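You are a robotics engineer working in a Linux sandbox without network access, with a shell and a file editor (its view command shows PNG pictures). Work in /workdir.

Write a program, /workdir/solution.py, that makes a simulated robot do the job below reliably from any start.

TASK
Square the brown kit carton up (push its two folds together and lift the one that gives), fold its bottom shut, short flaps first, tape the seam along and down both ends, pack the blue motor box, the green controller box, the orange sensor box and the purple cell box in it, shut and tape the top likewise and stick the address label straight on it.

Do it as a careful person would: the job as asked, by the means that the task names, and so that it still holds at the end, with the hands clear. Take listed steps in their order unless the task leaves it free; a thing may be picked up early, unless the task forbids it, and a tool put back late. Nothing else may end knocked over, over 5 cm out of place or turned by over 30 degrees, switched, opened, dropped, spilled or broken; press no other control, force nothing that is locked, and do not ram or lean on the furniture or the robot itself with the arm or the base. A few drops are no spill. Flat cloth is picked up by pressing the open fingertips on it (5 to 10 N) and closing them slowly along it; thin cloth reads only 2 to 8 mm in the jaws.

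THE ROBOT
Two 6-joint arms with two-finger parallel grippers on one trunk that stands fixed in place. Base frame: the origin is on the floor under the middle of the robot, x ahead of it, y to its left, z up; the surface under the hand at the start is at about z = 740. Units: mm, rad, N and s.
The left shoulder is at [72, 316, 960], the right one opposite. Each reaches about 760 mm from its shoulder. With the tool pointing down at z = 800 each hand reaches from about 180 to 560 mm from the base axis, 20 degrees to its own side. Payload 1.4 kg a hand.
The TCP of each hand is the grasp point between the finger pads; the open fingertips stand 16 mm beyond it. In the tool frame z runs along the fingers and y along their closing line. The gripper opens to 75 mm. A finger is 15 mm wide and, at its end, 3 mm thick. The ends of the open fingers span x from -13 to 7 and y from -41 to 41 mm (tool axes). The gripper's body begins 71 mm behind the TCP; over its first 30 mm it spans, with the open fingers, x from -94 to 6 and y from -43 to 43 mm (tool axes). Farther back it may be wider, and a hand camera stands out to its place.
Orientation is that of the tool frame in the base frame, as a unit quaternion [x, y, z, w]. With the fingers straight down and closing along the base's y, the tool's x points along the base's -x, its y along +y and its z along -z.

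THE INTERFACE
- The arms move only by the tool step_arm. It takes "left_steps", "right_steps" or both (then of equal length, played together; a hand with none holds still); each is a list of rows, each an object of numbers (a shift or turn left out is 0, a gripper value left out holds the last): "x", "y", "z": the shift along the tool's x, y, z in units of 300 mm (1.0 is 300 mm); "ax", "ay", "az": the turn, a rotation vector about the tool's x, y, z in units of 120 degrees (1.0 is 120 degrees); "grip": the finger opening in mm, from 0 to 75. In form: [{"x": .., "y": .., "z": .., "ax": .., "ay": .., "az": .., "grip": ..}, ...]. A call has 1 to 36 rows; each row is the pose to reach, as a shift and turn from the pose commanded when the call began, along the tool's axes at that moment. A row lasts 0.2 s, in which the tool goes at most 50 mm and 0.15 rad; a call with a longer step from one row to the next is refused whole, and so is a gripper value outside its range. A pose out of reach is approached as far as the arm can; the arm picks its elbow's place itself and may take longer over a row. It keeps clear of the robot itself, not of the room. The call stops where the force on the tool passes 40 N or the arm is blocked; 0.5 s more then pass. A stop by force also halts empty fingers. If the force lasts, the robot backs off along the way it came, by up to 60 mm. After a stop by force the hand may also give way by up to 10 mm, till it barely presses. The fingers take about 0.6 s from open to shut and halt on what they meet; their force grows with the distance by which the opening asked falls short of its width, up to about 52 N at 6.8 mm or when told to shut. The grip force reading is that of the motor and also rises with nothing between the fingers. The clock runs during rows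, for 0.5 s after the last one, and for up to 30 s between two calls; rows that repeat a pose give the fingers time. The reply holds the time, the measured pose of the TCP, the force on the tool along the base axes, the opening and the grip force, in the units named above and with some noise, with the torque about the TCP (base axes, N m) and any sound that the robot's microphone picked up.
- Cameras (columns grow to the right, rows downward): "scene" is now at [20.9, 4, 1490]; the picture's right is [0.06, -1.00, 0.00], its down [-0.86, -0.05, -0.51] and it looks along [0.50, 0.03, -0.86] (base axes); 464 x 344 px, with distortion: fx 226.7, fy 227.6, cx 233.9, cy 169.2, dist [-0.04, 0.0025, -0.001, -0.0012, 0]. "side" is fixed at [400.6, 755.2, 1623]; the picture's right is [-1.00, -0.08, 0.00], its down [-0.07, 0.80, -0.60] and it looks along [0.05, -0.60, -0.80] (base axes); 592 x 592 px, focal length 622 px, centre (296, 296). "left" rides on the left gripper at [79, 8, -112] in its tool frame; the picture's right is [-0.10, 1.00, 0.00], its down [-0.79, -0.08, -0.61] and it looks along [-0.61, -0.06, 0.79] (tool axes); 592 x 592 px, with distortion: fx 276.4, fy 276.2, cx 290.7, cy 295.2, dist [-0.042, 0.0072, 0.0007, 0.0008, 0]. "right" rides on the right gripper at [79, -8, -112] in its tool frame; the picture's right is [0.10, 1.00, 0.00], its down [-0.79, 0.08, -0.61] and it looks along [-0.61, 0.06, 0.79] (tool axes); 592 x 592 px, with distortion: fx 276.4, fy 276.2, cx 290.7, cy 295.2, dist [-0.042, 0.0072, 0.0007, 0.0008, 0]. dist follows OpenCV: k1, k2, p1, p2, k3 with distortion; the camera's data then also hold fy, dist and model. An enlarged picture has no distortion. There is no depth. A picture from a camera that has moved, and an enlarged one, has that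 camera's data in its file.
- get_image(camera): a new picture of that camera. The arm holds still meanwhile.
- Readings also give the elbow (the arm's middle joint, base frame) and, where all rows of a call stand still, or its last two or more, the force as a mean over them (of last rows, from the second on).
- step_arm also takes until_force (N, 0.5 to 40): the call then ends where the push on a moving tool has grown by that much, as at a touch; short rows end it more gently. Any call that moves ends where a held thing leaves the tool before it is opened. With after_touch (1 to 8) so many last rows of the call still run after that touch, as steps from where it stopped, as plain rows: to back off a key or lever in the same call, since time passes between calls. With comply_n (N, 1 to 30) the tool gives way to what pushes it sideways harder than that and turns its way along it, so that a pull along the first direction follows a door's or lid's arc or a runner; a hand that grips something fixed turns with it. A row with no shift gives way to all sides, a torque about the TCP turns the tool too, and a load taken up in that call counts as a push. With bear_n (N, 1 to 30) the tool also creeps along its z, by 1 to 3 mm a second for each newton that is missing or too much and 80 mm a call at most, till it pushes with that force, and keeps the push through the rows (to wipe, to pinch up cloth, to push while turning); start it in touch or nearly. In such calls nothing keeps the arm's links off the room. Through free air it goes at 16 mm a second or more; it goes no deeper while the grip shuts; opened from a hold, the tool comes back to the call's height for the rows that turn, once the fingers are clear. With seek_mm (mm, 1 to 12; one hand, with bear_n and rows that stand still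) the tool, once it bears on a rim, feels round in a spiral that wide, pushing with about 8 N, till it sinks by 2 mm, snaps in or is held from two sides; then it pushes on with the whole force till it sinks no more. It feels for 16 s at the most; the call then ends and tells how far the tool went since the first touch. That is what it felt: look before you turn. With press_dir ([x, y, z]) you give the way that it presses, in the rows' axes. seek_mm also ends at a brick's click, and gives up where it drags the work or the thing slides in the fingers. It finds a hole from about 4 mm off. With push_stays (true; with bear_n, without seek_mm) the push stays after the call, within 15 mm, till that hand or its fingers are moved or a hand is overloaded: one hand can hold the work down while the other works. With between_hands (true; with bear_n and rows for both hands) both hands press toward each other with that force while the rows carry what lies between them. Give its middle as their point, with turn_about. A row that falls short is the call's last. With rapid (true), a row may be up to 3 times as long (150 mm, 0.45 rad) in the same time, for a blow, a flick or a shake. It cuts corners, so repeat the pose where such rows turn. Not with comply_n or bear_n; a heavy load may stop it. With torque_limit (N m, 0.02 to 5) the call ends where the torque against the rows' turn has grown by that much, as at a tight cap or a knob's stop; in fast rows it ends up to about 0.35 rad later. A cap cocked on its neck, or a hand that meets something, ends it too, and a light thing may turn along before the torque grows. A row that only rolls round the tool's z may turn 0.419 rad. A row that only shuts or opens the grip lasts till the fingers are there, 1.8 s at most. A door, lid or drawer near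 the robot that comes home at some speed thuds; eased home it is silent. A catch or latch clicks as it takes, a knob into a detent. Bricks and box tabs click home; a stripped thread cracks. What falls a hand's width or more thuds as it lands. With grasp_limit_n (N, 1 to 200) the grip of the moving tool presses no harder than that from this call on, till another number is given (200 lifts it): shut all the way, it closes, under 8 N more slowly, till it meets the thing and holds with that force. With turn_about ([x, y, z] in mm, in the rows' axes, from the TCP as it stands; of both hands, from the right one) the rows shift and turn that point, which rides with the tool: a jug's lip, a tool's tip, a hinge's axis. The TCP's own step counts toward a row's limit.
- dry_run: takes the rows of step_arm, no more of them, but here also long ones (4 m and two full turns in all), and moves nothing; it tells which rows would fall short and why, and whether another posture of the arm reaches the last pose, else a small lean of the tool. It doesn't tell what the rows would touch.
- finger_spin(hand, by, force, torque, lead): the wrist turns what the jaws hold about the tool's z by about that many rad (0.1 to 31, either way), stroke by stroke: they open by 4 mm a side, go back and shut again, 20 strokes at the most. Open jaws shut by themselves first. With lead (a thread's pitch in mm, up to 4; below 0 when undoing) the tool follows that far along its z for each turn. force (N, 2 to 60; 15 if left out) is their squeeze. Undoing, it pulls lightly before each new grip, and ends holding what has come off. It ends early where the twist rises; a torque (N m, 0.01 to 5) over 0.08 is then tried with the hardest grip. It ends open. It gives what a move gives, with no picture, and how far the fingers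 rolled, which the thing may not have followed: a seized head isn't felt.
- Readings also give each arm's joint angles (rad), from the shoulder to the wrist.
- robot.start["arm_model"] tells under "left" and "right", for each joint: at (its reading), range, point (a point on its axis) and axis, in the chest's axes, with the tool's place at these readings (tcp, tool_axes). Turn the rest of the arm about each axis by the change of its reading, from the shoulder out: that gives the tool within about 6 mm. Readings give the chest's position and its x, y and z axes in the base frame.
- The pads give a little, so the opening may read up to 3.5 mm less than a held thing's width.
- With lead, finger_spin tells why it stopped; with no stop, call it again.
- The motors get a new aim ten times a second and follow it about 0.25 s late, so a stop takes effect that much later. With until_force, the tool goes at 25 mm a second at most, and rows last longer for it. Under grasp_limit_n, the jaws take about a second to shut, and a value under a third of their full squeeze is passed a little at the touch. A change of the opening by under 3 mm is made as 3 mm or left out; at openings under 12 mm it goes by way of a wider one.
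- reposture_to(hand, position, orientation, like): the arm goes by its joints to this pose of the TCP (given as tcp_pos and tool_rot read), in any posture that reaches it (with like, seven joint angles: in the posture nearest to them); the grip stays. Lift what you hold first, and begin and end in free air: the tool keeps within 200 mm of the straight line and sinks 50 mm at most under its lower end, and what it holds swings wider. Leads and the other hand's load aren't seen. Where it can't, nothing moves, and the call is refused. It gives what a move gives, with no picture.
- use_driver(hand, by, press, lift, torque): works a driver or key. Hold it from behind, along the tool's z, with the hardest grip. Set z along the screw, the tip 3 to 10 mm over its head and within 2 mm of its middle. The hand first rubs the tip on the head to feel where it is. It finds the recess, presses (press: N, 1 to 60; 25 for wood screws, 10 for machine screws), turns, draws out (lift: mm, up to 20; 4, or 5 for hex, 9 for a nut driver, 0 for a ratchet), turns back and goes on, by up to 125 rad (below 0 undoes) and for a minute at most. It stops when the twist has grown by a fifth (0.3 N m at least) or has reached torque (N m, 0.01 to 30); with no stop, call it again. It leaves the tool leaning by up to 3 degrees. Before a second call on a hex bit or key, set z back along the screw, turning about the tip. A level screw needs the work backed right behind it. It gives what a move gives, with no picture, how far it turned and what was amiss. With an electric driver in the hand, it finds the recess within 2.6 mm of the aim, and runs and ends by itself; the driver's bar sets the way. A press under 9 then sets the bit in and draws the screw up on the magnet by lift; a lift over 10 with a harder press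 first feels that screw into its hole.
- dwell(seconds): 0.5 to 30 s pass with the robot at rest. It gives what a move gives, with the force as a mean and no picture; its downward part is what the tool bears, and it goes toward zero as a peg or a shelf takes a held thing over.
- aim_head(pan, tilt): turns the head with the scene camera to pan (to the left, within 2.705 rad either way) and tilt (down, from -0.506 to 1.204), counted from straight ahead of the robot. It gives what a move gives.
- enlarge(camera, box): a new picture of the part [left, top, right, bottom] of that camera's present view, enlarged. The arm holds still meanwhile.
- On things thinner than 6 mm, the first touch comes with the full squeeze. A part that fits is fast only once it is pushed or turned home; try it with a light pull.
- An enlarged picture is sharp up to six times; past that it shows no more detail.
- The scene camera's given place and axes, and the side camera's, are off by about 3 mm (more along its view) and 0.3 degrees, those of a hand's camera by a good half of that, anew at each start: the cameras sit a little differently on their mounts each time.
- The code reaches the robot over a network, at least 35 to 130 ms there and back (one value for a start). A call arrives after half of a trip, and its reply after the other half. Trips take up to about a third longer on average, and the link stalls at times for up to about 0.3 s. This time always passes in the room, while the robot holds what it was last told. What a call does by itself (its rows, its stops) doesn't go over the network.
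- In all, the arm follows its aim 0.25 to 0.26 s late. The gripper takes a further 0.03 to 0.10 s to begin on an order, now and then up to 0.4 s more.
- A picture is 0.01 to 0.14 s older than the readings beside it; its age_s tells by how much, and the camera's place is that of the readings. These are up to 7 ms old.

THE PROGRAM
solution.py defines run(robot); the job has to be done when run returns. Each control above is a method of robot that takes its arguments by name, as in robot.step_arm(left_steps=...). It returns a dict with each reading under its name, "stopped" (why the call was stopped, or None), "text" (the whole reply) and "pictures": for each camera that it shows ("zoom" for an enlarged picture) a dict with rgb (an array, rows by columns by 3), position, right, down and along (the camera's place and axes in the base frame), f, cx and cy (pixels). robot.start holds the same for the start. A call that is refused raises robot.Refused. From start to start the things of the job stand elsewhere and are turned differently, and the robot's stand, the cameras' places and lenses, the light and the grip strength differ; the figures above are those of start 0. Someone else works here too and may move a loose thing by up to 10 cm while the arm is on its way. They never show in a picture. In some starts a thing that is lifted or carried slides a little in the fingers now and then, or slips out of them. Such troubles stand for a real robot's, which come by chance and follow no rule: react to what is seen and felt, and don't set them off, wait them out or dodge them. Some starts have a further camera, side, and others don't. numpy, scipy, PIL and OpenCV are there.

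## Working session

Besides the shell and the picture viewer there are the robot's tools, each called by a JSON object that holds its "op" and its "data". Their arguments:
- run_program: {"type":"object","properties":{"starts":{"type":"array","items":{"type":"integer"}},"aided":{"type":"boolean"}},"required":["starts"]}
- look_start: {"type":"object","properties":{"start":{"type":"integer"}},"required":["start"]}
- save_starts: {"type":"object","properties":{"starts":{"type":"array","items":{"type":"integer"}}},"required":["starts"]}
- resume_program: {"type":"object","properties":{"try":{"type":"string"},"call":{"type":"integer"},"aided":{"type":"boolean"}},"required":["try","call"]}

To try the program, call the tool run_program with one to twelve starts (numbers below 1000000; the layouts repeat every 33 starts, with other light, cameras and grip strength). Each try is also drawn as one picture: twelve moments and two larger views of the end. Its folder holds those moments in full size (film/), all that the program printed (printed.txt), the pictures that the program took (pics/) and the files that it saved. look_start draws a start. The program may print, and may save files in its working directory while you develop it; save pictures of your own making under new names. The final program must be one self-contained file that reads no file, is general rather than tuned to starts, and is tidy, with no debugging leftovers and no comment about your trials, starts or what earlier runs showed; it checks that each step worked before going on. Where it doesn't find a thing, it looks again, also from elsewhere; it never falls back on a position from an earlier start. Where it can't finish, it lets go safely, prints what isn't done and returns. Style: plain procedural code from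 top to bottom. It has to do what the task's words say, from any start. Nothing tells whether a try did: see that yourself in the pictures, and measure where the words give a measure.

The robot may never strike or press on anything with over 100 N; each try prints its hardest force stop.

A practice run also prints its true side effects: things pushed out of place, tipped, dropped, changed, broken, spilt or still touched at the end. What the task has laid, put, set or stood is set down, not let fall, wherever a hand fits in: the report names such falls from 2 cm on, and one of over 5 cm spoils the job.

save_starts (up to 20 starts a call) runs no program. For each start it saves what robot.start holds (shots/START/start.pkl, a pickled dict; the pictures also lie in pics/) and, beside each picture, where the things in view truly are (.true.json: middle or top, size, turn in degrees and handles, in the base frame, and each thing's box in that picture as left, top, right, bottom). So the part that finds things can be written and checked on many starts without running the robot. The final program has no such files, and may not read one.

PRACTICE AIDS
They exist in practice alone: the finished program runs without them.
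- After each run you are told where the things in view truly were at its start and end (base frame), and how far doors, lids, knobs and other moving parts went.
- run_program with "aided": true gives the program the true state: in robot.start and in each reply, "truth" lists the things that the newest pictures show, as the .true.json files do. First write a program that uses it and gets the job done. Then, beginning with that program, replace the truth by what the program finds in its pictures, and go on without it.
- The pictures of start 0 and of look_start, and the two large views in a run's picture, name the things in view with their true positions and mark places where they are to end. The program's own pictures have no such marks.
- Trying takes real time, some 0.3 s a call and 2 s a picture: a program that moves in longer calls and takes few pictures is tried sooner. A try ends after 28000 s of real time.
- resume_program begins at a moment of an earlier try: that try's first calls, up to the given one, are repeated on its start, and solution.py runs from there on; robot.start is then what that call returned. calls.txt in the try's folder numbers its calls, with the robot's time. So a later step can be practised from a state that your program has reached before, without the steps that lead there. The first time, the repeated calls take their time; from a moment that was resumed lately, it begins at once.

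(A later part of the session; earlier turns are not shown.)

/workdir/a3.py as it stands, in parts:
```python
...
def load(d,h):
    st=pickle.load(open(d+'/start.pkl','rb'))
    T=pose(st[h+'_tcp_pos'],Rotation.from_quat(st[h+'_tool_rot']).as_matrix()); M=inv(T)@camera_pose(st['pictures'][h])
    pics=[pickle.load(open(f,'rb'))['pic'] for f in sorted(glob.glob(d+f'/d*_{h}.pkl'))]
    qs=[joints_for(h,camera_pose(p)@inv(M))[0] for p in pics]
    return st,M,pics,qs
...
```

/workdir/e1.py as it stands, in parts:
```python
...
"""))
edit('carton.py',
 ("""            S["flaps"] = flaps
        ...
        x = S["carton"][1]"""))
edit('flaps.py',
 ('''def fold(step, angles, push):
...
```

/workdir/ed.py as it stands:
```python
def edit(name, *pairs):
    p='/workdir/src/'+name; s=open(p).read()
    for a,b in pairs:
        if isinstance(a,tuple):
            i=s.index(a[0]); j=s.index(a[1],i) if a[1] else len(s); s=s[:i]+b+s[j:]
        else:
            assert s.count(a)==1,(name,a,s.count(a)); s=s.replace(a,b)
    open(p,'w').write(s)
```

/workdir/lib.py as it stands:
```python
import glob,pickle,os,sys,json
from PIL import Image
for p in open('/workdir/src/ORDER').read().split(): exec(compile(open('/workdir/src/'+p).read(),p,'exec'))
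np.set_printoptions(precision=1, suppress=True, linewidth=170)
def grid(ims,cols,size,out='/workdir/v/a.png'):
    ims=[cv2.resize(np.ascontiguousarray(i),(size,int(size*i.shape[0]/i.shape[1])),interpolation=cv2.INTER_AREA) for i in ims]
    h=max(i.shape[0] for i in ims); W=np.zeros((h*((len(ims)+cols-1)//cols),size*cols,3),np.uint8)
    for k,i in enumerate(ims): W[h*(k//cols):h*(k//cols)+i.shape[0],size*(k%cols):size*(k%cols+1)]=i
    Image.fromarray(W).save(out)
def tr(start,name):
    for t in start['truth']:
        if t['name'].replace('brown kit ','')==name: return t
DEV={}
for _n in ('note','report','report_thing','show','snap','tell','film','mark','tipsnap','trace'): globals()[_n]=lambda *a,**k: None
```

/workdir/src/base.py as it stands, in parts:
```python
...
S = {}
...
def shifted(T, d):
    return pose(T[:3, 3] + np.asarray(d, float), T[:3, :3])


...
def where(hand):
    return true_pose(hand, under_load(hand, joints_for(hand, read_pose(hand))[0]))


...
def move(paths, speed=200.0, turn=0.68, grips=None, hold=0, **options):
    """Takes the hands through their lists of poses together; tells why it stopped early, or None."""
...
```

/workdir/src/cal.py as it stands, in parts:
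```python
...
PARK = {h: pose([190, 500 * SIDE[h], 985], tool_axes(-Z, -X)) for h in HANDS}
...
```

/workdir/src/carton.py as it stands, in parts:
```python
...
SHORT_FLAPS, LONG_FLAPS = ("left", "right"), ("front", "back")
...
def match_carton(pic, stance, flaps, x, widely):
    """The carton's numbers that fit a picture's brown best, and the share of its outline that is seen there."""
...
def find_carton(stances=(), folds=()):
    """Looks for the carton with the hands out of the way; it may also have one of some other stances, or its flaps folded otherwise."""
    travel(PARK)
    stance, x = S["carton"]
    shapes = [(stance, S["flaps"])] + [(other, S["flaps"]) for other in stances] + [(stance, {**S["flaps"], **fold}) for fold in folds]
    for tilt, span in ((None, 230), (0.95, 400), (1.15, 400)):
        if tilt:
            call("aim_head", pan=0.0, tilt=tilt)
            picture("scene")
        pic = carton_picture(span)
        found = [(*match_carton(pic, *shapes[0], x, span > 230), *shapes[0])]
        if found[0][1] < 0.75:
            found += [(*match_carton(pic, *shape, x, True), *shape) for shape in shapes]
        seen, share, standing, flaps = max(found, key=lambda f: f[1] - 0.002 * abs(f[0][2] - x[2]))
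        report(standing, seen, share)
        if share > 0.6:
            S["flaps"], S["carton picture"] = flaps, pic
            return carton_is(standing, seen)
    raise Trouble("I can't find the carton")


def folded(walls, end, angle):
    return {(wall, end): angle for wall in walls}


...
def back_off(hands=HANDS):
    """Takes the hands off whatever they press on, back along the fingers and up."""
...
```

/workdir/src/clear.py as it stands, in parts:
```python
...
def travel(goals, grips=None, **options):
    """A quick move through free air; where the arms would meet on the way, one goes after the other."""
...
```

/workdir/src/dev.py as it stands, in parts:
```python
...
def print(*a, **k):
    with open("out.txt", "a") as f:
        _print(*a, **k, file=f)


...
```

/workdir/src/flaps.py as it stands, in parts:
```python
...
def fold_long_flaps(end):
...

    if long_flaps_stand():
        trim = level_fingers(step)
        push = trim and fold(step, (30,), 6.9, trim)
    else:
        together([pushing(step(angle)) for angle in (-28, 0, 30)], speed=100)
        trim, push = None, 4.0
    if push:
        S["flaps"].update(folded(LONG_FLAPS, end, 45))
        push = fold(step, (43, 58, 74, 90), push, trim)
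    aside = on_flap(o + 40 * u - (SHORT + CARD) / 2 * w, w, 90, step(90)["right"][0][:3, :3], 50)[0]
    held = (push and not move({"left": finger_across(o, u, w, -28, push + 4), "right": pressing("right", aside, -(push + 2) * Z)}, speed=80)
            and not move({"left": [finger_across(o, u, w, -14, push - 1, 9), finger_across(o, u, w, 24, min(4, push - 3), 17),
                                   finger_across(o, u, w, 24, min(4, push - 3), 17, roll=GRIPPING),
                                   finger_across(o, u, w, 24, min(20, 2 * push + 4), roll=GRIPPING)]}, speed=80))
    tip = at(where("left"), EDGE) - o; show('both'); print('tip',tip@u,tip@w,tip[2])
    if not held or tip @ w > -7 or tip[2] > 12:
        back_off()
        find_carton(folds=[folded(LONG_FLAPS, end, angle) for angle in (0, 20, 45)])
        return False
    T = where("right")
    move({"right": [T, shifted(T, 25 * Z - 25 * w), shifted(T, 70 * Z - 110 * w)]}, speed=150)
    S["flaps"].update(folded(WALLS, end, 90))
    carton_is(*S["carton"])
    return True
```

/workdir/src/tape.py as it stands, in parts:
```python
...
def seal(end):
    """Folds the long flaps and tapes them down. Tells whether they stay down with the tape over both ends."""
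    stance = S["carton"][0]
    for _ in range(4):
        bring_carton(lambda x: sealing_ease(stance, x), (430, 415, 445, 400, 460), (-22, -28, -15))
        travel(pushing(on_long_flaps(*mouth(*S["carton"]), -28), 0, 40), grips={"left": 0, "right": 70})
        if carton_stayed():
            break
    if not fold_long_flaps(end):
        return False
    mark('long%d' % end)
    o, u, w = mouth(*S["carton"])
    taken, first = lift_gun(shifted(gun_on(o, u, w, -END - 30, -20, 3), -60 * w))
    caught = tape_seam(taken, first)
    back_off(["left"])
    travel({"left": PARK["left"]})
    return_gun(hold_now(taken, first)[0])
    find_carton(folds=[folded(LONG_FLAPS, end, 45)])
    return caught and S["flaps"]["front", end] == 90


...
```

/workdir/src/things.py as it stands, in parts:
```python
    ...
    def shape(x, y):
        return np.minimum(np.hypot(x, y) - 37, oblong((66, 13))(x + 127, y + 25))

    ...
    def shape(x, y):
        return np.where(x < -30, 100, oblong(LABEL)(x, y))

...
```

```bash
cd /workdir; cat src/see.py
```

```text
# ---------------------------------------------------------------- cameras

TABLE_COLOUR = vec(168, 185, 182)


def camera_pose(pic):
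    R = np.column_stack([pic["right"], pic["down"], pic["along"]])
    return pose(pic["position"], Rotation.from_matrix(R).as_matrix())


def picture(camera, points=None):
    """A new picture with its camera's true pose under "C"; with points, an enlargement round them."""
    if points is None:
        pic = dict(call("get_image", camera=camera)["pictures"][camera])
    else:
        whole = S["lens"][camera]
        C = where(camera) @ S["mount"][camera] if camera in HANDS else whole["C"]
        px = project(whole, C, points)
        h, w = whole["rgb"].shape[:2]
        middle, half = (px.min(0) + px.max(0)) / 2, min(0.5, max(1 / 12, (np.ptp(px, axis=0) / (w, h)).max() / 2)) * vec(w, h)
        middle = np.clip(middle, half, (w, h) - half)
        box = [int(round(v)) for v in (*(middle - half), *(middle + half))]
        pic = dict(call("enlarge", camera=camera, box=box)["pictures"]["zoom"])
    pic["rgb"] = np.float32(pic["rgb"] * S["gain"][camera])
    if camera in HANDS:
        pic["q"] = under_load(camera, joints_for(camera, camera_pose(pic) @ inv(S["given mount"][camera]))[0])
        pic["C"] = true_pose(camera, pic["q"]) @ S["mount"][camera]
    else:
        pic["C"] = camera_pose(pic) @ S["mount"][camera]
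        pic["hidden"] = behind_arms(pic)
    if points is None:
        S["lens"][camera] = pic
    return pic


def behind_arms(pic):
    """The pixels of a picture that the arms, and what they hold, may cover."""
    mask = np.zeros(pic["rgb"].shape[:2], np.uint8)
    balls = np.vstack([arm_balls(h, where(h), width(h)) for h in HANDS])
    depth = (balls[:, :3] - pic["C"][:3, 3]) @ pic["C"][:3, 2]
    for p, r in zip(project(pic, pic["C"], balls[:, :3]), pic["f"] * (balls[:, 3] + 16) / np.maximum(depth, 100)):
        cv2.circle(mask, (int(p[0]), int(p[1])), int(r), 1, -1)
    return mask > 0


def project(pic, C, points):
    """Pixels of base-frame points in a picture taken from camera pose C."""
    p = (np.asarray(points, float) - C[:3, 3]) @ C[:3, :3]
    depth = np.maximum(p[..., 2], 1.0)
    a, b = np.clip(p[..., 0] / depth, -2, 2), np.clip(p[..., 1] / depth, -2, 2)
    k1, k2, p1, p2, k3 = pic.get("dist", np.zeros(5))
    r = a * a + b * b
    a, b = a * k + 2 * p1 * a * b + p2 * (r + 2 * a * a), b * k + p1 * (r + 2 * b * b) + 2 * p2 * a * b
    return np.stack([pic["cx"] - 0.5 + pic["f"] * a, pic["cy"] - 0.5 + pic.get("fy", pic["f"]) * b], -1)


def rays(pic, C, pixels):
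    K = np.array([[pic["f"], 0, pic["cx"] - 0.5], [0, pic.get("fy", pic["f"]), pic["cy"] - 0.5], [0, 0, 1]])
    p = cv2.undistortPoints(np.asarray(pixels, float).reshape(-1, 1, 2), K, np.asarray(pic.get("dist", np.zeros(5)), float))[:, 0]
    return np.column_stack([p, np.ones(len(p))]) @ C[:3, :3].T


def on_plane(pic, C, pixels, height):
    d = rays(pic, C, pixels)
    return C[:3, 3] + d * ((height - C[2, 3]) / np.minimum(d[:, 2], -1e-3))[:, None]


def plan_view(pic, image, height, area, step=2.0):
    """An image of a picture laid out on a level plane: rows go along x, columns along y."""
    x, y = np.meshgrid(np.arange(area[0], area[1], step), np.arange(area[2], area[3], step), indexing="ij")
    px = project(pic, pic["C"], np.stack([x, y, np.full_like(x, height)], -1)).astype(np.float32)
    return cv2.remap(np.asarray(image, np.float32), px[..., 0], px[..., 1], cv2.INTER_LINEAR)


def balance(camera, pics):
    """Takes a camera's colour cast out of these and all later pictures, by the bare table: the greenest large thing in view."""
    rgb = np.vstack([cv2.blur(plan_view(p, p["rgb"], TABLE, (330, 600, -450, 450), 4.0), (3, 3)).reshape(-1, 3) for p in pics])
    rgb = rgb[rgb[:, 1] > 0.5 * np.percentile(rgb[:, 1], 90)]
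    tint = rgb / rgb[:, 1:2]
    bare = tint[:, 0] <= np.percentile(tint[:, 0], 30)
    for _ in range(3):
        off = np.abs(tint - np.median(tint[bare], 0)).max(1)
        bare = off <= max(0.03, off.min())
    gain = TABLE_COLOUR / np.median(rgb[bare], 0)
    S["gain"][camera] = S["gain"][camera] * gain
    for pic in pics:
        pic["rgb"] = np.float32(pic["rgb"] * gain)


def find_shape(pic, likeness, height, shape, size, yaws, area, step=2.0, rim=8.0):
    """The best place and turn for a level shape that is alike inside and unlike round it, and its score.
    shape(x, y) tells how far outside a point lies; size is how far the shape reaches from its origin."""
    view = plan_view(pic, likeness, height, area, step)
    n = int((size + 2 * rim) / step)
    x, y = np.meshgrid(np.arange(-n, n + 1) * step, np.arange(-n, n + 1) * step, indexing="ij")
    best = None, -1.0
    for yaw in yaws:
        c, s = math.cos(math.radians(yaw)), math.sin(math.radians(yaw))
        out = shape(c * x + s * y, c * y - s * x)
        inside, ring = np.clip(0.5 - out / step, 0, 1), np.clip(0.5 - (out - rim) / step, 0, 1)
        ring = ring - inside
        score = cv2.filter2D(view, -1, inside / inside.sum() - 0.5 * ring / ring.sum(), borderType=cv2.BORDER_CONSTANT)
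        i, j = np.unravel_index(score.argmax(), score.shape)
        if score[i, j] > best[1]:
            best = pose([area[0] + i * step, area[2] + j * step, height], rot(Z, yaw)), float(score[i, j])
    return best


def oblong(half):
    return lambda x, y: np.maximum(np.abs(x) - half[0], np.abs(y) - half[1])


# ---------------------------------------------------------------- fitting models to pictures

CORNERS = np.array([[a, b, c] for a in (-1, 1) for b in (-1, 1) for c in (-1, 1)], float)


def brownness(pic):
    if "brown" not in pic:
        rgb = cv2.GaussianBlur(np.asarray(pic["rgb"], np.float32), (0, 0), 0.7)
        pic["light"] = rgb.sum(2)
        pic["brown"] = (rgb[..., 1] - rgb[..., 2]) / (pic["light"] + 40)
    return pic["brown"]


def sample(image, pixels):
    p = np.asarray(pixels, np.float32)
    return cv2.remap(image, p[..., 0], p[..., 1], cv2.INTER_LINEAR, borderMode=cv2.BORDER_REPLICATE)


def outline(pic, C, blocks, spacing=6.0):
    """Points on the outline of some blocks (pose, half size): block, place in it, pixel, outward normal."""
    h, w = pic["rgb"].shape[:2]
    mask = np.zeros((2 * h, 2 * w), np.uint8)
    which, local, ahead, middle = [], [], [], []
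    for k, (T, half) in enumerate(blocks):
        corners = CORNERS * half
        if ((at(T, corners) - C[:3, 3]) @ C[:3, 2]).min() < 30:
            continue
        px = project(pic, C, at(T, corners))
        hull = cv2.convexHull(px.astype(np.float32), returnPoints=False)[:, 0]
        rim = []
        for a, b in zip(hull, np.roll(hull, -1)):
            n = int(min(200, np.linalg.norm(px[a] - px[b]) / spacing))
            rim.append(corners[a] + np.linspace(0, 1, 6)[:, None] * (corners[b] - corners[a]))
            if n:
                p = corners[a] + ((np.arange(n) + 0.5) / n)[:, None] * (corners[b] - corners[a])
                which += [k] * n
                local.append(p)
                ahead.append(at(T, p + unit(corners[b] - corners[a])))
                middle += [px.mean(0)] * n
        cv2.fillPoly(mask, [np.int32((project(pic, C, at(T, np.vstack(rim))) * 2 + 0.5) * 8)], 1, shift=3)
    if not which:
        return np.zeros(0, int), np.zeros((0, 3)), np.zeros((0, 2)), np.zeros((0, 2))
    cv2.drawContours(mask, cv2.findContours(mask, cv2.RETR_EXTERNAL, cv2.CHAIN_APPROX_SIMPLE)[0], -1, 1, -1)
    which, local = np.array(which), np.vstack(local)
    px = project(pic, C, place(blocks, which, local))
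    along = project(pic, C, np.vstack(ahead)) - px
    normal = along[:, ::-1] * (1, -1) / (np.linalg.norm(along, axis=1, keepdims=True) + 1e-9)
    normal *= np.sign(((px - np.array(middle)) * normal).sum(1, keepdims=True))
    keep = (px > 3).all(1) & (px < (w - 4, h - 4)).all(1)
    for d in (1.2, 4, 8):
        probe = np.clip(np.int32((px + d * normal) * 2 + 1), 0, (2 * w - 1, 2 * h - 1))
        keep &= mask[probe[:, 1], probe[:, 0]] == 0
        if "hidden" in pic:
            keep &= ~pic["hidden"][probe[:, 1] // 2, probe[:, 0] // 2]
    return which[keep], local[keep], px[keep], normal[keep]


def place(blocks, which, local):
    T = np.array([b[0] for b in blocks])[which]
    return np.einsum("nij,nj->ni", T[:, :3, :3], local) + T[:, :3, 3]


def brown_edges(pic, px, normal, reach):
    """How far along each normal the brown card ends, and whether that edge was seen."""
    steps = np.arange(-reach - 5, reach + 5.01, 0.5)
    line = px[:, None] + steps[None, :, None] * normal[:, None]
    brown, light = sample(brownness(pic), line), sample(pic["light"], line)
    drop = brown[:, 7:-13] - brown[:, 13:-7]
    drop = np.where((light[:, 20:] > 0.5 * light[:, :-20]) & (brown[:, :-20] - brown[:, 20:] > 0.04), drop, 0)
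    s = steps[10:-10]
    best = (drop * np.exp(-0.5 * (s / reach) ** 2)).argmax(1)
    near = np.abs(s[None] - s[best][:, None]) <= 1.5
    weight = np.where(near, np.maximum(drop - 0.6 * drop[np.arange(len(px)), best][:, None], 0), 0) + 1e-9 * near
    return (weight * s).sum(1) / weight.sum(1), drop[np.arange(len(px)), best] > 0.025


def fit(pics, build, x, sigma, reaches, guess=None, near=1.5):
    """Fits numbers x, each good to about sigma, so that the blocks that build(x) gives with the camera poses
    lie on the edges in the pictures. Gives x, and for each picture how many outline points agree of how many."""
    start, x, sigma = np.array(x, float), np.array(x if guess is None else guess, float), np.array(sigma, float)
    for reach in reaches:
        cameras, blocks = build(x)
        found = []
        for pic, C in zip(pics, cameras):
            which, local, px, normal = outline(pic, C, blocks)
            shift, seen = brown_edges(pic, px, normal, reach) if len(px) else (np.zeros(0), np.zeros(0, bool))
            found.append((which[seen], local[seen], (px + shift[:, None] * normal)[seen], normal[seen], len(px)))

        def misses(x):
            cameras, blocks = build(x)
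            return np.concatenate([((project(pic, C, place(blocks, f[0], f[1])) - f[2]) * f[3]).sum(1)
                                   for pic, C, f in zip(pics, cameras, found)])

        r = misses(x)
        J = np.column_stack([(misses(x + d) - r) / 0.01 for d in np.diag(sigma) * 0.01])
        step = np.zeros(len(x))
        for scale in (reach / 2, reach / 3, reach / 4, reach / 5):
            weight = 0.3 / max(1.0, reach / 6) ** 2 / (1 + ((r + J @ step) / max(scale, 0.6)) ** 2)
            step = -np.linalg.solve(J.T @ (J * weight[:, None]) + np.eye(len(x)), J.T @ (weight * r) + (x - start) / sigma)
        x = x + step * sigma
    parts = np.split(np.abs(misses(x)), np.cumsum([len(f[0]) for f in found])[:-1])
    return x, [(int((p < near).sum()), f[4]) for p, f in zip(parts, found)]


# ---------------------------------------------------------------- the carton

CARD, LONG, SHORT, HIGH_WALL = 3.5, 220.0, 150.0, 101.0
WALLS = ("front", "right", "back", "left")


def panels(T, angle, flaps=None):
    """The carton's twelve panels. T lies under the middle of its front wall, x along it, z into the carton;
    angle is that between the walls; flaps holds the angle by which each (wall, end) is folded in."""
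    hinge = T @ pose([-LONG / 2, 0, CARD])
    blocks = {}
    for wall, length, turn in zip(WALLS, (LONG, SHORT) * 2, (angle, 180 - angle) * 2):
        middle = hinge @ pose([length / 2, 0, -CARD / 2])
        blocks[wall] = middle, vec(length / 2, HIGH_WALL / 2, CARD / 2)
        inset, reach = (0.0, 77.0) if length == LONG else (CARD, 69.0)
        for end in (-1, 1):
            crease = middle @ pose([0, end * (HIGH_WALL / 2 - inset), 0], rot(X, end * (flaps or {}).get((wall, end), 0.0)))
            blocks[wall, end] = crease @ pose([0, end * (inset + reach / 2), 0]), vec(length / 2 - 3, reach / 2, CARD / 2)
        hinge = hinge @ pose([length, 0, 0], rot(Y, -turn))
    return blocks
```

```bash
cd /workdir; cat > p4.py <<'E'
from lib import *
for f in sorted(glob.glob('runs/09[1-8]_*/n*_carton.pkl')):
    (pic,stance,x,flaps),st,truth=pickle.load(open(f,'rb'))
    end={'bottom up':-1,'upright':1}.get(stance)
    if end is None or flaps.get(('front',end),0)<30: continue
    S.clear(); S.update(st)
    T={t['name']:t.get('now') for t in truth or [] if 'flap' in t['name'] and ('front' in t['name'] or 'back' in t['name']) and ('bottom' if end<0 else 'top') in t['name']}
    out=[]
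    for a in (90,70,52):
        y,sh=match_carton(pic,stance,{**flaps,**folded(LONG_FLAPS,end,a)},x,False); out.append('%d: %.2f %s'%(a,sh,(y-x).round()))
    print(f[5:-11],stance[:3],flaps[('front',end)],list(T.values()),' | '.join(out))
E
python3 p4.py | cut -c1-200 | awk 'NR%1==0' | head -50
```

```text
091_start198/n0448 upr 90 [] 90: 0.97 [ 1. -0.  0.  0.] | 70: 0.88 [ 2. -1.  0. -0.] | 52: 0.83 [ 2. -1.  0. -0.]
091_start198/n0464 upr 45 [] 90: 1.00 [-0.  0. -0.  0.] | 70: 0.88 [ 0. -0. -0. -0.] | 52: 0.84 [ 0. -1. -0. -0.]
091_start198/n0480 upr 45 [] 90: 0.99 [-1.  1.  0.  0.] | 70: 0.87 [ 0.  0.  0. -0.] | 52: 0.83 [ 0. -0. -0. -0.]
091_start198/n0496 upr 45 [] 90: 0.96 [-1.  0.  0.  0.] | 70: 0.87 [-0. -0.  0.  0.] | 52: 0.82 [-0. -0.  0. -0.]
091_start198/n0512 upr 45 [] 90: 0.98 [-1.  1.  0.  0.] | 70: 0.87 [0. 0. 0. 0.] | 52: 0.82 [ 0.  0.  0. -0.]
091_start212/n0418 upr 90 [] 90: 0.99 [ 1. -1.  0. -0.] | 70: 0.90 [ 0. -1.  0.  0.] | 52: 0.86 [ 1. -1.  0. -0.]
091_start212/n0474 upr 90 [] 90: 0.79 [ 1.  1.  0. -0.] | 70: 0.73 [-0.  0.  0. -1.] | 52: 0.68 [ 1.  1.  0. -0.]
091_start215/n0464 upr 90 [] 90: 0.98 [  7.   1. -12.  -0.] | 70: 0.89 [  6.   1. -12.  -1.] | 52: 0.84 [  8.   2. -12.   0.]
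091_start215/n0497 upr 90 [] 90: 0.93 [ 1. -0.  0. -0.] | 70: 0.83 [-0. -0.  0. -1.] | 52: 0.79 [2. 0. 0. 0.]
091_start220/n0447 upr 90 [] 90: 0.84 [ 1.  0. -0.  0.] | 70: 0.79 [ 1. -0. -0.  0.] | 52: 0.79 [ 1. -1. -0. -0.]
091_start220/n0470 upr 90 [] 90: 0.84 [ 7.  4. -8. -1.] | 70: 0.83 [ 4.  3. -8. -1.] | 52: 0.76 [ 7.  5. -8. -0.]
091_start220/n0503 upr 90 [] 90: 0.62 [ 1. -0.  0. -0.] | 70: 0.63 [-1. -1.  0. -1.] | 52: 0.60 [ 1.  0.  0. -0.]
091_start230/n0553 upr 90 [] 90: 0.90 [ 1.  1. -0. -0.] | 70: 0.83 [-0.  0. -0. -1.] | 52: 0.78 [ 1.  1. -0. -0.]
093_start232/n0443 upr 90 [] 90: 0.97 [-4. -6. -9. -0.] | 70: 0.90 [-5. -6. -9. -1.] | 52: 0.84 [-4. -5. -9.  0.]
093_start232/n0476 upr 90 [] 90: 0.97 [ 1. -0. -0. -0.] | 70: 0.90 [-0. -0. -0. -1.] | 52: 0.85 [ 2.  0. -0.  0.]
093_start233/n0425 upr 90 [] 90: 0.90 [ 1. -1. -0.  0.] | 70: 0.87 [ 0. -1. -0.  0.] | 52: 0.86 [ 1. -1. -0. -0.]
093_start233/n0449 upr 90 [] 90: 0.98 [ -9.  -3. -13.  -0.] | 70: 0.88 [-10.  -3. -13.  -1.] | 52: 0.84 [ -9.  -2. -13.  -0.]
093_start234/n0571 upr 90 [] 90: 0.99 [ 1. -1.  0.  0.] | 70: 0.92 [-0. -1.  0.  0.] | 52: 0.87 [ 1. -1.  0. -0.]
093_start234/n0595 upr 90 [] 90: 1.00 [ 17.   5. -10.   0.] | 70: 0.93 [ 16.   5. -10.  -0.] | 52: 0.85 [ 17.   6. -10.   0.]
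093_start239/n0487 upr 90 [] 90: 0.93 [ 0. -1.  1. -0.] | 70: 0.87 [-0. -1.  1. -0.] | 52: 0.84 [-0. -2.  1. -0.]
093_start239/n0511 upr 90 [] 90: 0.97 [12.  5. -7. -1.] | 70: 0.88 [11.  5. -7. -1.] | 52: 0.86 [12.  6. -7.  0.]
093_start239/n0543 upr 90 [] 90: 0.97 [ 0. -0. -0. -0.] | 70: 0.87 [-0. -0. -0. -1.] | 52: 0.85 [ 1.  0. -0.  0.]
093_start240/n0477 upr 90 [] 90: 0.89 [-1.  7. -2. -0.] | 70: 0.86 [-1.  7. -2. -0.] | 52: 0.85 [-1.  7. -2. -0.]
093_start240/n0501 upr 90 [] 90: 0.96 [-11.  -6. -13.  -0.] | 70: 0.92 [-13.  -6. -13.  -1.] | 52: 0.87 [-12.  -6. -13.  -1.]
093_start240/n0511 upr 90 [] 90: 0.97 [-11.  -7. -12.  -0.] | 70: 0.91 [-12.  -7. -12.  -1.] | 52: 0.87 [-12.  -6. -12.  -0.]
093_start240/n0521 upr 90 [] 90: 0.96 [-11.  -7. -12.  -0.] | 70: 0.91 [-12.  -7. -12.  -1.] | 52: 0.86 [-12.  -6. -12.  -0.]
093_start240/n0531 upr 90 [] 90: 0.96 [-11.  -7. -11.  -0.] | 70: 0.90 [-12.  -7. -11.  -0.] | 52: 0.87 [-12.  -7. -11.  -0.]
094_start280/n0427 upr 90 [] 90: 0.93 [ 2. -0.  0.  0.] | 70: 0.85 [ 1. -0.  0.  0.] | 52: 0.79 [ 2. -1.  0.  0.]
094_start280/n0451 upr 90 [] 90: 0.98 [56. 30. -5. -0.] | 70: 0.92 [55. 30. -5. -1.] | 52: 0.85 [56. 30. -5. -0.]
094_start280/n0483 upr 90 [] 90: 0.81 [ 1. -0.  0. -0.] | 70: 0.74 [-0. -0.  0. -1.] | 52: 0.68 [ 1.  0.  0. -0.]
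094_start283/n0469 upr 90 [] 90: 0.93 [ 0. -1.  0.  0.] | 70: 0.86 [-0. -1.  0.  1.] | 52: 0.82 [ 0. -2.  0.  0.]
094_start283/n0494 upr 90 [] 90: 0.90 [-3. -2. -5. -1.] | 70: 0.84 [-4. -2. -5. -2.] | 52: 0.76 [-3. -1. -5. -1.]
094_start283/n0526 upr 90 [] 90: 0.71 [-0. -0.  0. -1.] | 70: 0.65 [-1. -0.  0. -1.] | 52: 0.60 [-0.  0.  0. -1.]
094_start295/n0447 upr 90 [] 90: 0.96 [16.  6. -9. -0.] | 70: 0.91 [15.  6. -9. -1.] | 52: 0.84 [16.  7. -9.  0.]
094_start295/n0479 upr 90 [] 90: 0.86 [ 0. -0.  0. -0.] | 70: 0.78 [-1. -0.  0. -1.] | 52: 0.73 [1. 0. 0. 0.]
097_start293/n0224 bot 90 [] 90: 0.82 [-3. -2.  1. -1.] | 70: 0.77 [-5. -2.  1. -2.] | 52: 0.67 [-3. -3.  1. -0.]
098_start293/n0202 bot 90 [] 90: 0.81 [-5. 22. -7. -1.] | 70: 0.81 [-5. 22. -7. -1.] | 52: 0.92 [-6. 22. -7. -1.]
098_start293/n0205 bot 90 [50.3, 53.3] 90: 0.78 [-0. -0. -0. -0.] | 70: 0.77 [-0. -1. -0.  0.] | 52: 0.86 [-1. -0. -0. -0.]
098_start293/n0214 bot 90 [] 90: 0.81 [ 10. -11.   9.   0.] | 70: 0.77 [ 10. -11.   9.   0.] | 52: 0.89 [ 10. -11.   9.   1.]
098_start293/n0217 bot 90 [50.2, 53.2] 90: 0.76 [ 0. -0.  0.  0.] | 70: 0.71 [ 0. -1.  0.  1.] | 52: 0.84 [-0. -1.  0.  1.]
098_start293/n0225 bot 90 [] 90: 0.81 [-6. -5. -2. -1.] | 70: 0.81 [-6. -5. -2. -0.] | 52: 0.92 [-7. -5. -2. -1.]
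098_start293/n0227 bot 90 [53.2, 50.2] 90: 0.85 [-1. -0. -0. -0.] | 70: 0.82 [-1. -1. -0.  0.] | 52: 0.89 [-1. -0. -0. -0.]
098_start293/n0282 bot 90 [] 90: 0.91 [-2. -3.  1. -1.] | 70: 0.84 [-3. -3.  1. -1.] | 52: 0.79 [-3. -3.  1. -1.]
```

```bash
cd /workdir; cat > /tmp/e.py <<'E'
import sys; sys.path.insert(0,'/workdir')
from ed import edit
edit('carton.py',
('''        found = [(*match_carton(pic, *shapes[0], x, span > 230), *shapes[0])]
        if found[0][1] < 0.75:
''','''        found = [(*match_carton(pic, *shape, x, span > 230), *shape) for shape in shapes if shape[0] == stance]
        if max(f[1] for f in found) < 0.75:
'''),
('key=lambda f: f[1] - 0.002 * abs(f[0][2] - x[2]))','key=lambda f: f[1] - 0.002 * abs(f[0][2] - x[2]) + 0.02 * (f[3] is S["flaps"]))'))
edit('tape.py',
('''    back_off(["left"])
    travel({"left": PARK["left"]})
''','''    move({"left": [where("left"), shifted(where("left"), 65 * Z)]}, speed=120)
    travel({"left": PARK["left"]})
'''),
('folded(LONG_FLAPS, end, 45)])','folded(LONG_FLAPS, end, 50)])'))
edit('flaps.py',
('S["flaps"].update(folded(LONG_FLAPS, end, 45))','S["flaps"].update(folded(LONG_FLAPS, end, 50))'),
('for angle in (0, 20, 45)])','for angle in (0, 20, 50)])'))
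E
python3 /tmp/e.py; cat src/label.py src/things.py
```

```text
# ---------------------------------------------------------------- the label

PINCH, FREE = -42.0, 98.0


def label_hold(slant, pitch):
    """The tool's pose in the label's frame, with one finger over and one under its near end."""
    return tip_pose(vec(PINCH, -0.4 * slant, 0), rot(Y, pitch) @ rot(Z, slant) @ tool_axes(X, Y))


def pinch_ease(how):
    ways = [S["places"]["label"] @ pose(d) @ label_hold(*how) for d in ((0, 0, 0), (-30, 0, 0), (-40, 0, 90))]
    return min(ease_of({"right": ways}, 30, ["label"]), 12 + room("right", ways[:1], 30))


def label_place(x):
    """Where the label belongs: on the top's right half, along the seam."""
    o, u, w = mouth("upright", x)
    return pose(o - 33 * w + CARD / 2 * Z, rot(Z, x[2]))


def laying(x, slant, angle, up=0.0):
    """The tool's pose while the label slopes down at an angle from the fingers to the place of its far end."""
    return label_place(x) @ pose(rot(Y, angle) @ vec(-FREE, 0, 0) + (FREE, 0, up)) @ label_hold(slant, 30)


def on_label(hand, x, along, up, push=0.0):
    """A hand's fingertips on the label's middle line; the right ones lie across it."""
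    P = label_place(x)
    R = leaning(-P[:3, 1], 0, 30) if hand == "right" else from_side("left", heading(-62)[0], 30, 0)
    return pressing(hand, tip_pose(at(P, (along, 0, up)), R, EDGE), -push * Z, EDGE)


def laying_ease(x, slant):
    right = [laying(x, slant, 45, 35), laying(x, slant, 4), shifted(laying(x, slant, 4, 40), -70 * heading(x[2])[0]), on_label("right", x, 52, 40)]
    pressed = {"left": [on_label("left", x, 25, 0, 7)], "right": [on_label("right", x, along, 0, 8) for along in (-52, 52)]}
    return ease_of({"right": right, "left": [on_label("left", x, 25, 50)]}, 10, pressed=pressed)


def label_seen(T):
    """The label's pose near a pose as the head's camera shows it, and the share of it that is white."""
    pic = picture("scene", at(T, CORNERS * (110, 100, 20)))
    _, strength, light = colours(pic)
    free = ~pic["hidden"] | (light > np.percentile(light, 90))
    white = np.clip((0.07 - strength) / 0.03, -1, 1) * np.clip(light / np.percentile(light, 97) * 3 - 1, 0, 1) - 0.4
    seen, paper = match(pic, [T], [(CORNERS * LABEL, white * free)])
    note('label',(pic,T)); print(f"[{DEV['n']}] label seen",table_numbers(inv(T)@seen),share_of(white, paper)+0.4)
    return seen, share_of(white, paper) + 0.4


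def take_label(how):
    """Pinches the label's near end and peels it off the feeder; tells whether the feeder is empty then."""
    L = S["places"]["label"]

    def hold(back, up=0.0):
        return L @ pose([-back, 0, up]) @ label_hold(*how)

    travel({**PARK, "right": hold(40, 40)}, grips={"right": 30})
    seen = see_label(picture("scene", at(L, CORNERS * (150, 150, 40))), round_about(L, 170)); print('label before', seen is not None and table_numbers(inv(L)@seen))
    if seen is None or gap(seen, L)[0] > 10:
        if gap(find("label", round_about(L, 250)), L)[0] > 10:
            return False
        travel({"right": hold(40, 40)})
    move({"right": hold(30)}, speed=100)
    settle({"right": hold(30)}, 1.0)
    move({"right": shifted(S["aim"]["right"], 30 * L[:3, 0])}, speed=80)
    settle({"right": hold(0)})
    move({}, grips={"right": 0}, grasp_limit_n=20); show('pinched', ['right'])
    move({"right": hold(20, 10)}, speed=50)
    move({"right": hold(40, 90)}, speed=70)
    travel({"right": laying(S["carton"][1], how[0], 45, 35)}, hold=1)
    pic = picture("scene", at(L, CORNERS * (150, 150, 40))); note('feeder',pic)
    return see_label(pic, round_about(L, 170)) is None


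def lay_label(slant):
    """Sets the label's far end down, lowers the rest after it, lets go of it and presses it on all along."""
    if not carton_stayed(5):
        slide = S["carton"][1] - vec(0, 0, 180 * round((S["carton"][1][2] - 35) / 180), 0)
        carton_is("upright", slide)
        travel({"right": laying(slide, slant, 45, 35)})
    x = S["carton"][1]
    move({"right": laying(x, slant, 45, 8)}, speed=70)
    settle({"right": laying(x, slant, 45, 8)}); label_seen(label_place(x) @ pose([11, 0, 47], rot(Y, 43)))
    lag = S["aim"]["right"][:3, 3] - laying(x, slant, 45, 8)[:3, 3]
    move({"right": [shifted(laying(x, slant, angle), lag) for angle in (43, 35, 25, 15, 8, 4)]}, speed=60); show('laid',['right'])
    travel({"left": on_label("left", x, 25, 50)}, grips={"left": 0})
    move({"left": [on_label("left", x, 25, 8), on_label("left", x, 25, 0, 6)]}, speed=70)
    move({}, grips={"right": 8})
    T, u = S["aim"]["right"], heading(x[2])[0]
    move({"right": [shifted(T, -32 * u), shifted(T, 40 * Z - 70 * u)]}, speed=50); film('laid',label_place(x)[:3,3],300)
    back_off(["left"])
    travel({"left": PARK["left"], "right": on_label("right", x, 52, 40)}, grips={"right": 40})
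    move({"right": [on_label("right", x, along, *dab) for along in np.linspace(52, -52, 9) for dab in ((12, 0), (0, 0), (0, 8), (0, 8), (0, 0), (12, 0))]}, speed=120)
    back_off(["right"])


def stick_label():
    holds = [(slant, pitch) for pitch in (25, 33, 41, 49) for slant in (15, 30, 0)]
    places = [(a, b, yaw) for yaw in (32, 42, 52, 62) for a in (420, 400, 440) for b in (20, -10, 50, -40, -70)]
    for attempt in range(5):
        if attempt:
            find("label", round_about(S["places"]["label"], 250))
        score, how = easiest(holds, pinch_ease, 6); print('pinch',how,score)
        if score < -30:
            raise Trouble("the label is out of reach")
        slide_till(lambda x: laying_ease(x, how[0]), places); mark('faced')
        if not take_label(how):
            continue
        lay_label(how[0])
        find_carton()
        P = label_place(S["carton"][1])
        seen, share = label_seen(P)
        if share > 0.5 and (gap(seen, P)[0] > 25 or gap(seen, P)[1] > 0.15):
            raise Trouble("the label doesn't lie straight on the top")
        if share > 0.5:
            return
    raise Trouble("I can't get the label onto the carton")


# ---------------------------------------------------------------- finding the other things

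BOXES = {"blue": (vec(37.5, 25, 14), 241, 18), "green": (vec(42.5, 27, 11), 146, 17),
         "orange": (vec(30, 22.5, 12), 33, 10), "purple": (vec(31, 20, 11), 293, 18)}
BOARD = TABLE + 8
LABEL, FEEDER = vec(57, 38, 0), (pose([26, 0, -37.5]), vec(59, 60, 37.5))
ROLL = vec(-107, 58.5, 0)


def colours(pic):
    """Hue in degrees, strength of colour and brightness of each pixel."""
    rgb = cv2.GaussianBlur(np.asarray(pic["rgb"], np.float32), (0, 0), 0.7)
    a, b = ((rgb[..., k] - rgb[..., k + 1]) / (rgb.sum(2) + 40) for k in (0, 1))
    return np.degrees(np.arctan2(b, a)), np.hypot(a, b), rgb.mean(2)


def hued(pic, hue, spread, least=0.06):
    """1 where a picture has a hue, -1 where it has another, 0 where it is grey."""
    hues, strength, _ = colours(pic)
    return np.clip((spread - np.abs((hues - hue + 180) % 360 - 180)) / 3, -1, 1) * np.clip((strength - least) / 0.04 + 0.5, 0, 1)


def disc(centre, radius, heights):
    return np.array([centre + vec(radius * math.cos(a), radius * math.sin(a), z) for a in np.arange(24) * math.pi / 12 for z in heights])


def match(pic, guesses, parts, rise=0.0):
    """Shifts and turns poses in their plane, and with rise also out of it, till the parts (corners, likeness), painted in order,
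    cover what is most like them. Gives the best pose, and the pixels under the last part."""
    likeness = np.array([like for _, like in parts])
    canvas = np.zeros(likeness.shape[1:], np.uint8)

    def score(T):
        canvas[:] = 0
        for k, (corners, _) in enumerate(parts):
            cv2.fillConvexPoly(canvas, cv2.convexHull(np.int32(project(pic, pic["C"], at(T, corners)) * 8)), k + 1, shift=3)
        x, y, w, h = cv2.boundingRect(canvas)
        return sum(like[y:y + h, x:x + w][canvas[y:y + h, x:x + w] == k + 1].sum() for k, like in enumerate(likeness))

    def best_near(T):
        x = climb(lambda x: score(T @ pose(x[:3], rot(Z, x[3]))), np.zeros(4), (4, 4, rise, 6), 5)[0]
        return T @ pose(x[:3], rot(Z, x[3]))

    T = max(map(best_near, guesses), key=score)
    score(T)
    return T, canvas == len(parts)


def share_of(likeness, pixels):
    return likeness[pixels].sum() / max(1, pixels.sum())


def round_about(T, span):
    return T[0, 3] - span, T[0, 3] + span, T[1, 3] - span, T[1, 3] + span


def see_box(pic, area, name, hidden=(), floor=BOARD):
    """A box's pose (its middle, x along it) in an area of the table, or None."""
    half, hue, spread = BOXES[name]
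    hues, strength, light = colours(pic)
    if name == "orange":
        board = np.median(np.append(hues[(np.abs(hues - 62) < 16) & (np.abs(strength - 0.115) < 0.035) & (light > 90)], 55))
        hue = hue + np.interp(light, (60, 130), (-10, 0.6 * (board - 55)))
    like = hued(pic, hue, spread + np.interp(strength, (0.19, 0.25), (0, 10)), 0.05)
    like[silhouette(pic, [(T, size + 4) for T, size in hidden], 1)] = 0
    pale = np.clip((0.05 - strength) / 0.02, 0, 1) * np.clip(light / 120, 0, 1)
    T = find_shape(pic, np.maximum(like, 0) * (hues % 360 > 22) * np.clip(strength / 0.25, 0.3, 1), floor + half[2], oblong(half + 2), 55, range(0, 180, 15), area, 3.0)[0]
    wood = cv2.dilate(np.float32(like < -0.5), np.ones((41, 41)))
    T, inside = match(pic, [T @ pose(0 * Z, rot(Z, a)) for a in (0, 45, 90, 135)], [(CORNERS * half, like + 0.4 * pale * wood)])
    return T if share_of(np.maximum(like, -0.3), inside) > 0.15 else None


def see_gun(pic, area):
    """The tape gun's pose, from its red core and handle, or None."""
    red = hued(pic, 1, 10, 0.1)

    def shape(x, y):
        return np.minimum(np.hypot(x, y) - 37, oblong((66, 13))(x + 127, y + 25))

    T, score = find_shape(pic, np.maximum(red, 0), TABLE + 50, shape, 200, range(-90, 150, 5), area, 4.0, 12.0)
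    if score < 0.4:
        return None
    red -= 0.3 * (1 - np.abs(red)) * np.clip(colours(pic)[2] / 100, 0, 1)
    T, core = match(pic, [shifted(T, -21 * Z)], [(CORNERS * (64.5, 10, 15.5) + (-127.5, -25, 0), red), (disc(0 * Z, 36.5, [27.5]), red)])
    return T @ pose(-ROLL) if share_of(red, core) > 0.4 else None


def see_label(pic, area):
    """The pose of the label on its dark feeder, with x toward the feeder's back, or None."""
    _, strength, light = colours(pic)
    grey = (strength < 0.12) & ~pic["hidden"]
    view = plan_view(pic, light * grey, TABLE + 75, area, 4.0)
    white = np.clip((light / np.percentile(np.append(view[view > 60], 175), 70) - 0.8) / 0.15, -1, 1) * grey

    def shape(x, y):
        return np.where(x < -30, 100, oblong(LABEL)(x, y))

    T, score = find_shape(pic, np.minimum(white, 0.5), TABLE + 75, shape, 70, range(-60, 61, 5), area, 3.0, 18.0)
    T, paper = match(pic, [T], [(at(FEEDER[0], CORNERS * (FEEDER[1] - (4, 4, 0))), -white), (CORNERS * LABEL, white)])
    feeder = silhouette(pic, [(T @ FEEDER[0], FEEDER[1])], 1) & ~paper
    return T if score > 0.68 and share_of(white, paper) > 0.3 and share_of(white, feeder) < -0.5 else None


def gun_blocks(G):
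    """The tape gun: roller, roll, handle and side plate. G lies in the roller, with -x toward the handle."""
    return [(G, vec(12, 12, 26), 12), (G @ pose(ROLL), vec(55, 55, 29), 55), (G @ pose([-228, 33.5, 0]), vec(71, 11, 17)),
            (G @ pose([-50, 18, 0], rot(Z, -20)), vec(50, 22, 29))]


def it_is(name, T):
    """Notes where a thing lies, and gives that pose."""
    S["places"][name] = T
    S["things"][name] = gun_blocks(T) if name == "gun" else [(T, LABEL), (T @ FEEDER[0], FEEDER[1])] if name == "label" else [(T, BOXES[name][0])]
    return T


def see(name, pic, area):
    if name in BOXES:
        return see_box(pic, area, name, S["things"].get("carton", ()))
    return see_gun(pic, area) if name == "gun" else see_label(pic, area)


def find(name, area):
    """Looks for a thing in an area with the head's camera, then all over the table, then with the head turned."""
    hand = "left" if name in BOXES else "right"
    travel({hand: PARK[hand]})
    for pan, region in ((0.0, area), (0.0, (190, 720, -660, 660)), (0.35 * SIDE[hand], (190, 720, -660, 660))):
        if pan:
            call("aim_head", pan=pan, tilt=1.04)
            picture("scene")
        T = see(name, picture("scene", [[x, y, z] for x in region[:2] for y in region[2:] for z in (TABLE, TABLE + 75)]), region)
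        if T is not None:
            middle = T @ pose(ROLL - (35, 0, 0)) if name == "gun" else T
            T = see(name, picture("scene", at(middle, CORNERS * (170 if name == "gun" else 90, 90, 40))), round_about(middle, 170))
        if pan:
            call("aim_head", pan=0.0, tilt=1.04)
            picture("scene")
        if T is not None:
            report_thing(name, T)
            return it_is(name, T)
    raise Trouble(f"I can't find the {name}" + " box" * (name in BOXES))


def look_closely(hand, name):
    """Looks at a thing with the camera of the hand that hovers over it, or else with the head's; tells how far it is from where it was."""
    before = S["places"][name]
    middle = before @ pose(ROLL - (35, 0, 0)) if name == "gun" else before
    T = see(name, picture(hand), round_about(middle, 150))
    if T is None:
        T = find(name, round_about(middle, 200))
    report_thing(name, T)
    if name in BOXES and T[:3, 0] @ before[:3, 0] < 0:
        T = T @ pose(0 * Z, rot(Z, 180))
    return np.linalg.norm(at(it_is(name, T), 50 * np.eye(3)) - at(before, 50 * np.eye(3)), axis=1).max()


def find_table(pic):
    """Where the table's top begins, and where the white sheet leans at its back."""
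    area = (195, 860, -450, 450)
    things = [(T, half + 18) for T, half, *_ in blocks_but(("table", "stand"))]
    free = plan_view(pic, ~silhouette(pic, things, 1), TABLE, area, 3.0) > 0.9
    view = cv2.blur(plan_view(pic, pic["rgb"] * ~pic["hidden"][..., None], TABLE, area, 3.0), (3, 3))
    light = view.sum(2) + 1
    tint = view / light[..., None]
    bare = free & (tint[..., 0] < 0.36) & (light > 60)
    bare[:55] = bare[145:] = False
    tint, light = tint - np.median(tint[bare], 0), light / np.median(light[bare])

    def first(pixels, least, start):
        rows = np.convolve(pixels[start:].sum(1) > least, np.ones(8), "valid") == 8
        return area[0] + 3.0 * (start + (rows.argmax() if rows.any() else len(rows)))

    S["edge"] = first((np.abs(tint).max(2) < 0.025) & (light > 0.65), 30, 0)
    foot = first((free & (tint[..., 0] > 0.008) & (light > 0.95))[:, 70:], 14, int((S["edge"] + 320 - area[0]) / 3))
    S["things"]["easel"] = [(pose([foot, 0, TABLE], rot(Y, 33)) @ pose([20, 0, 150]), vec(20, 350, 160))]


def note_board():
    """The board that the boxes lie on, from their places."""
    places = np.array([S["places"][name] for name in BOXES])
    turn = np.angle(np.sum((places[:, 0, 0] + 1j * places[:, 1, 0]) ** 4), deg=True) / 4
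    S["things"]["board"] = [(on_table([*places[:, :2, 3].mean(0), turn]), vec(110, 110, BOARD - TABLE))]


def survey(flat):
    """Finds all the things round the flat carton."""
    carton_is("lying", [*table_numbers(flat @ pose([SHORT / 2, 0, 0])), 2])
    travel(PARK)
    find("gun", (250, 700, -560, -120))
    find("label", (300, 700, -640, -320))
    area = (200, 680, 100, 600)
    for name in ("purple", "green", "blue", "orange"):
        find(name, area)
        area = round_about(pose(np.mean([T[:3, 3] for name, T in S["places"].items() if name in BOXES], 0)), 200)
    note_board()
    find_table(picture("scene"))
```

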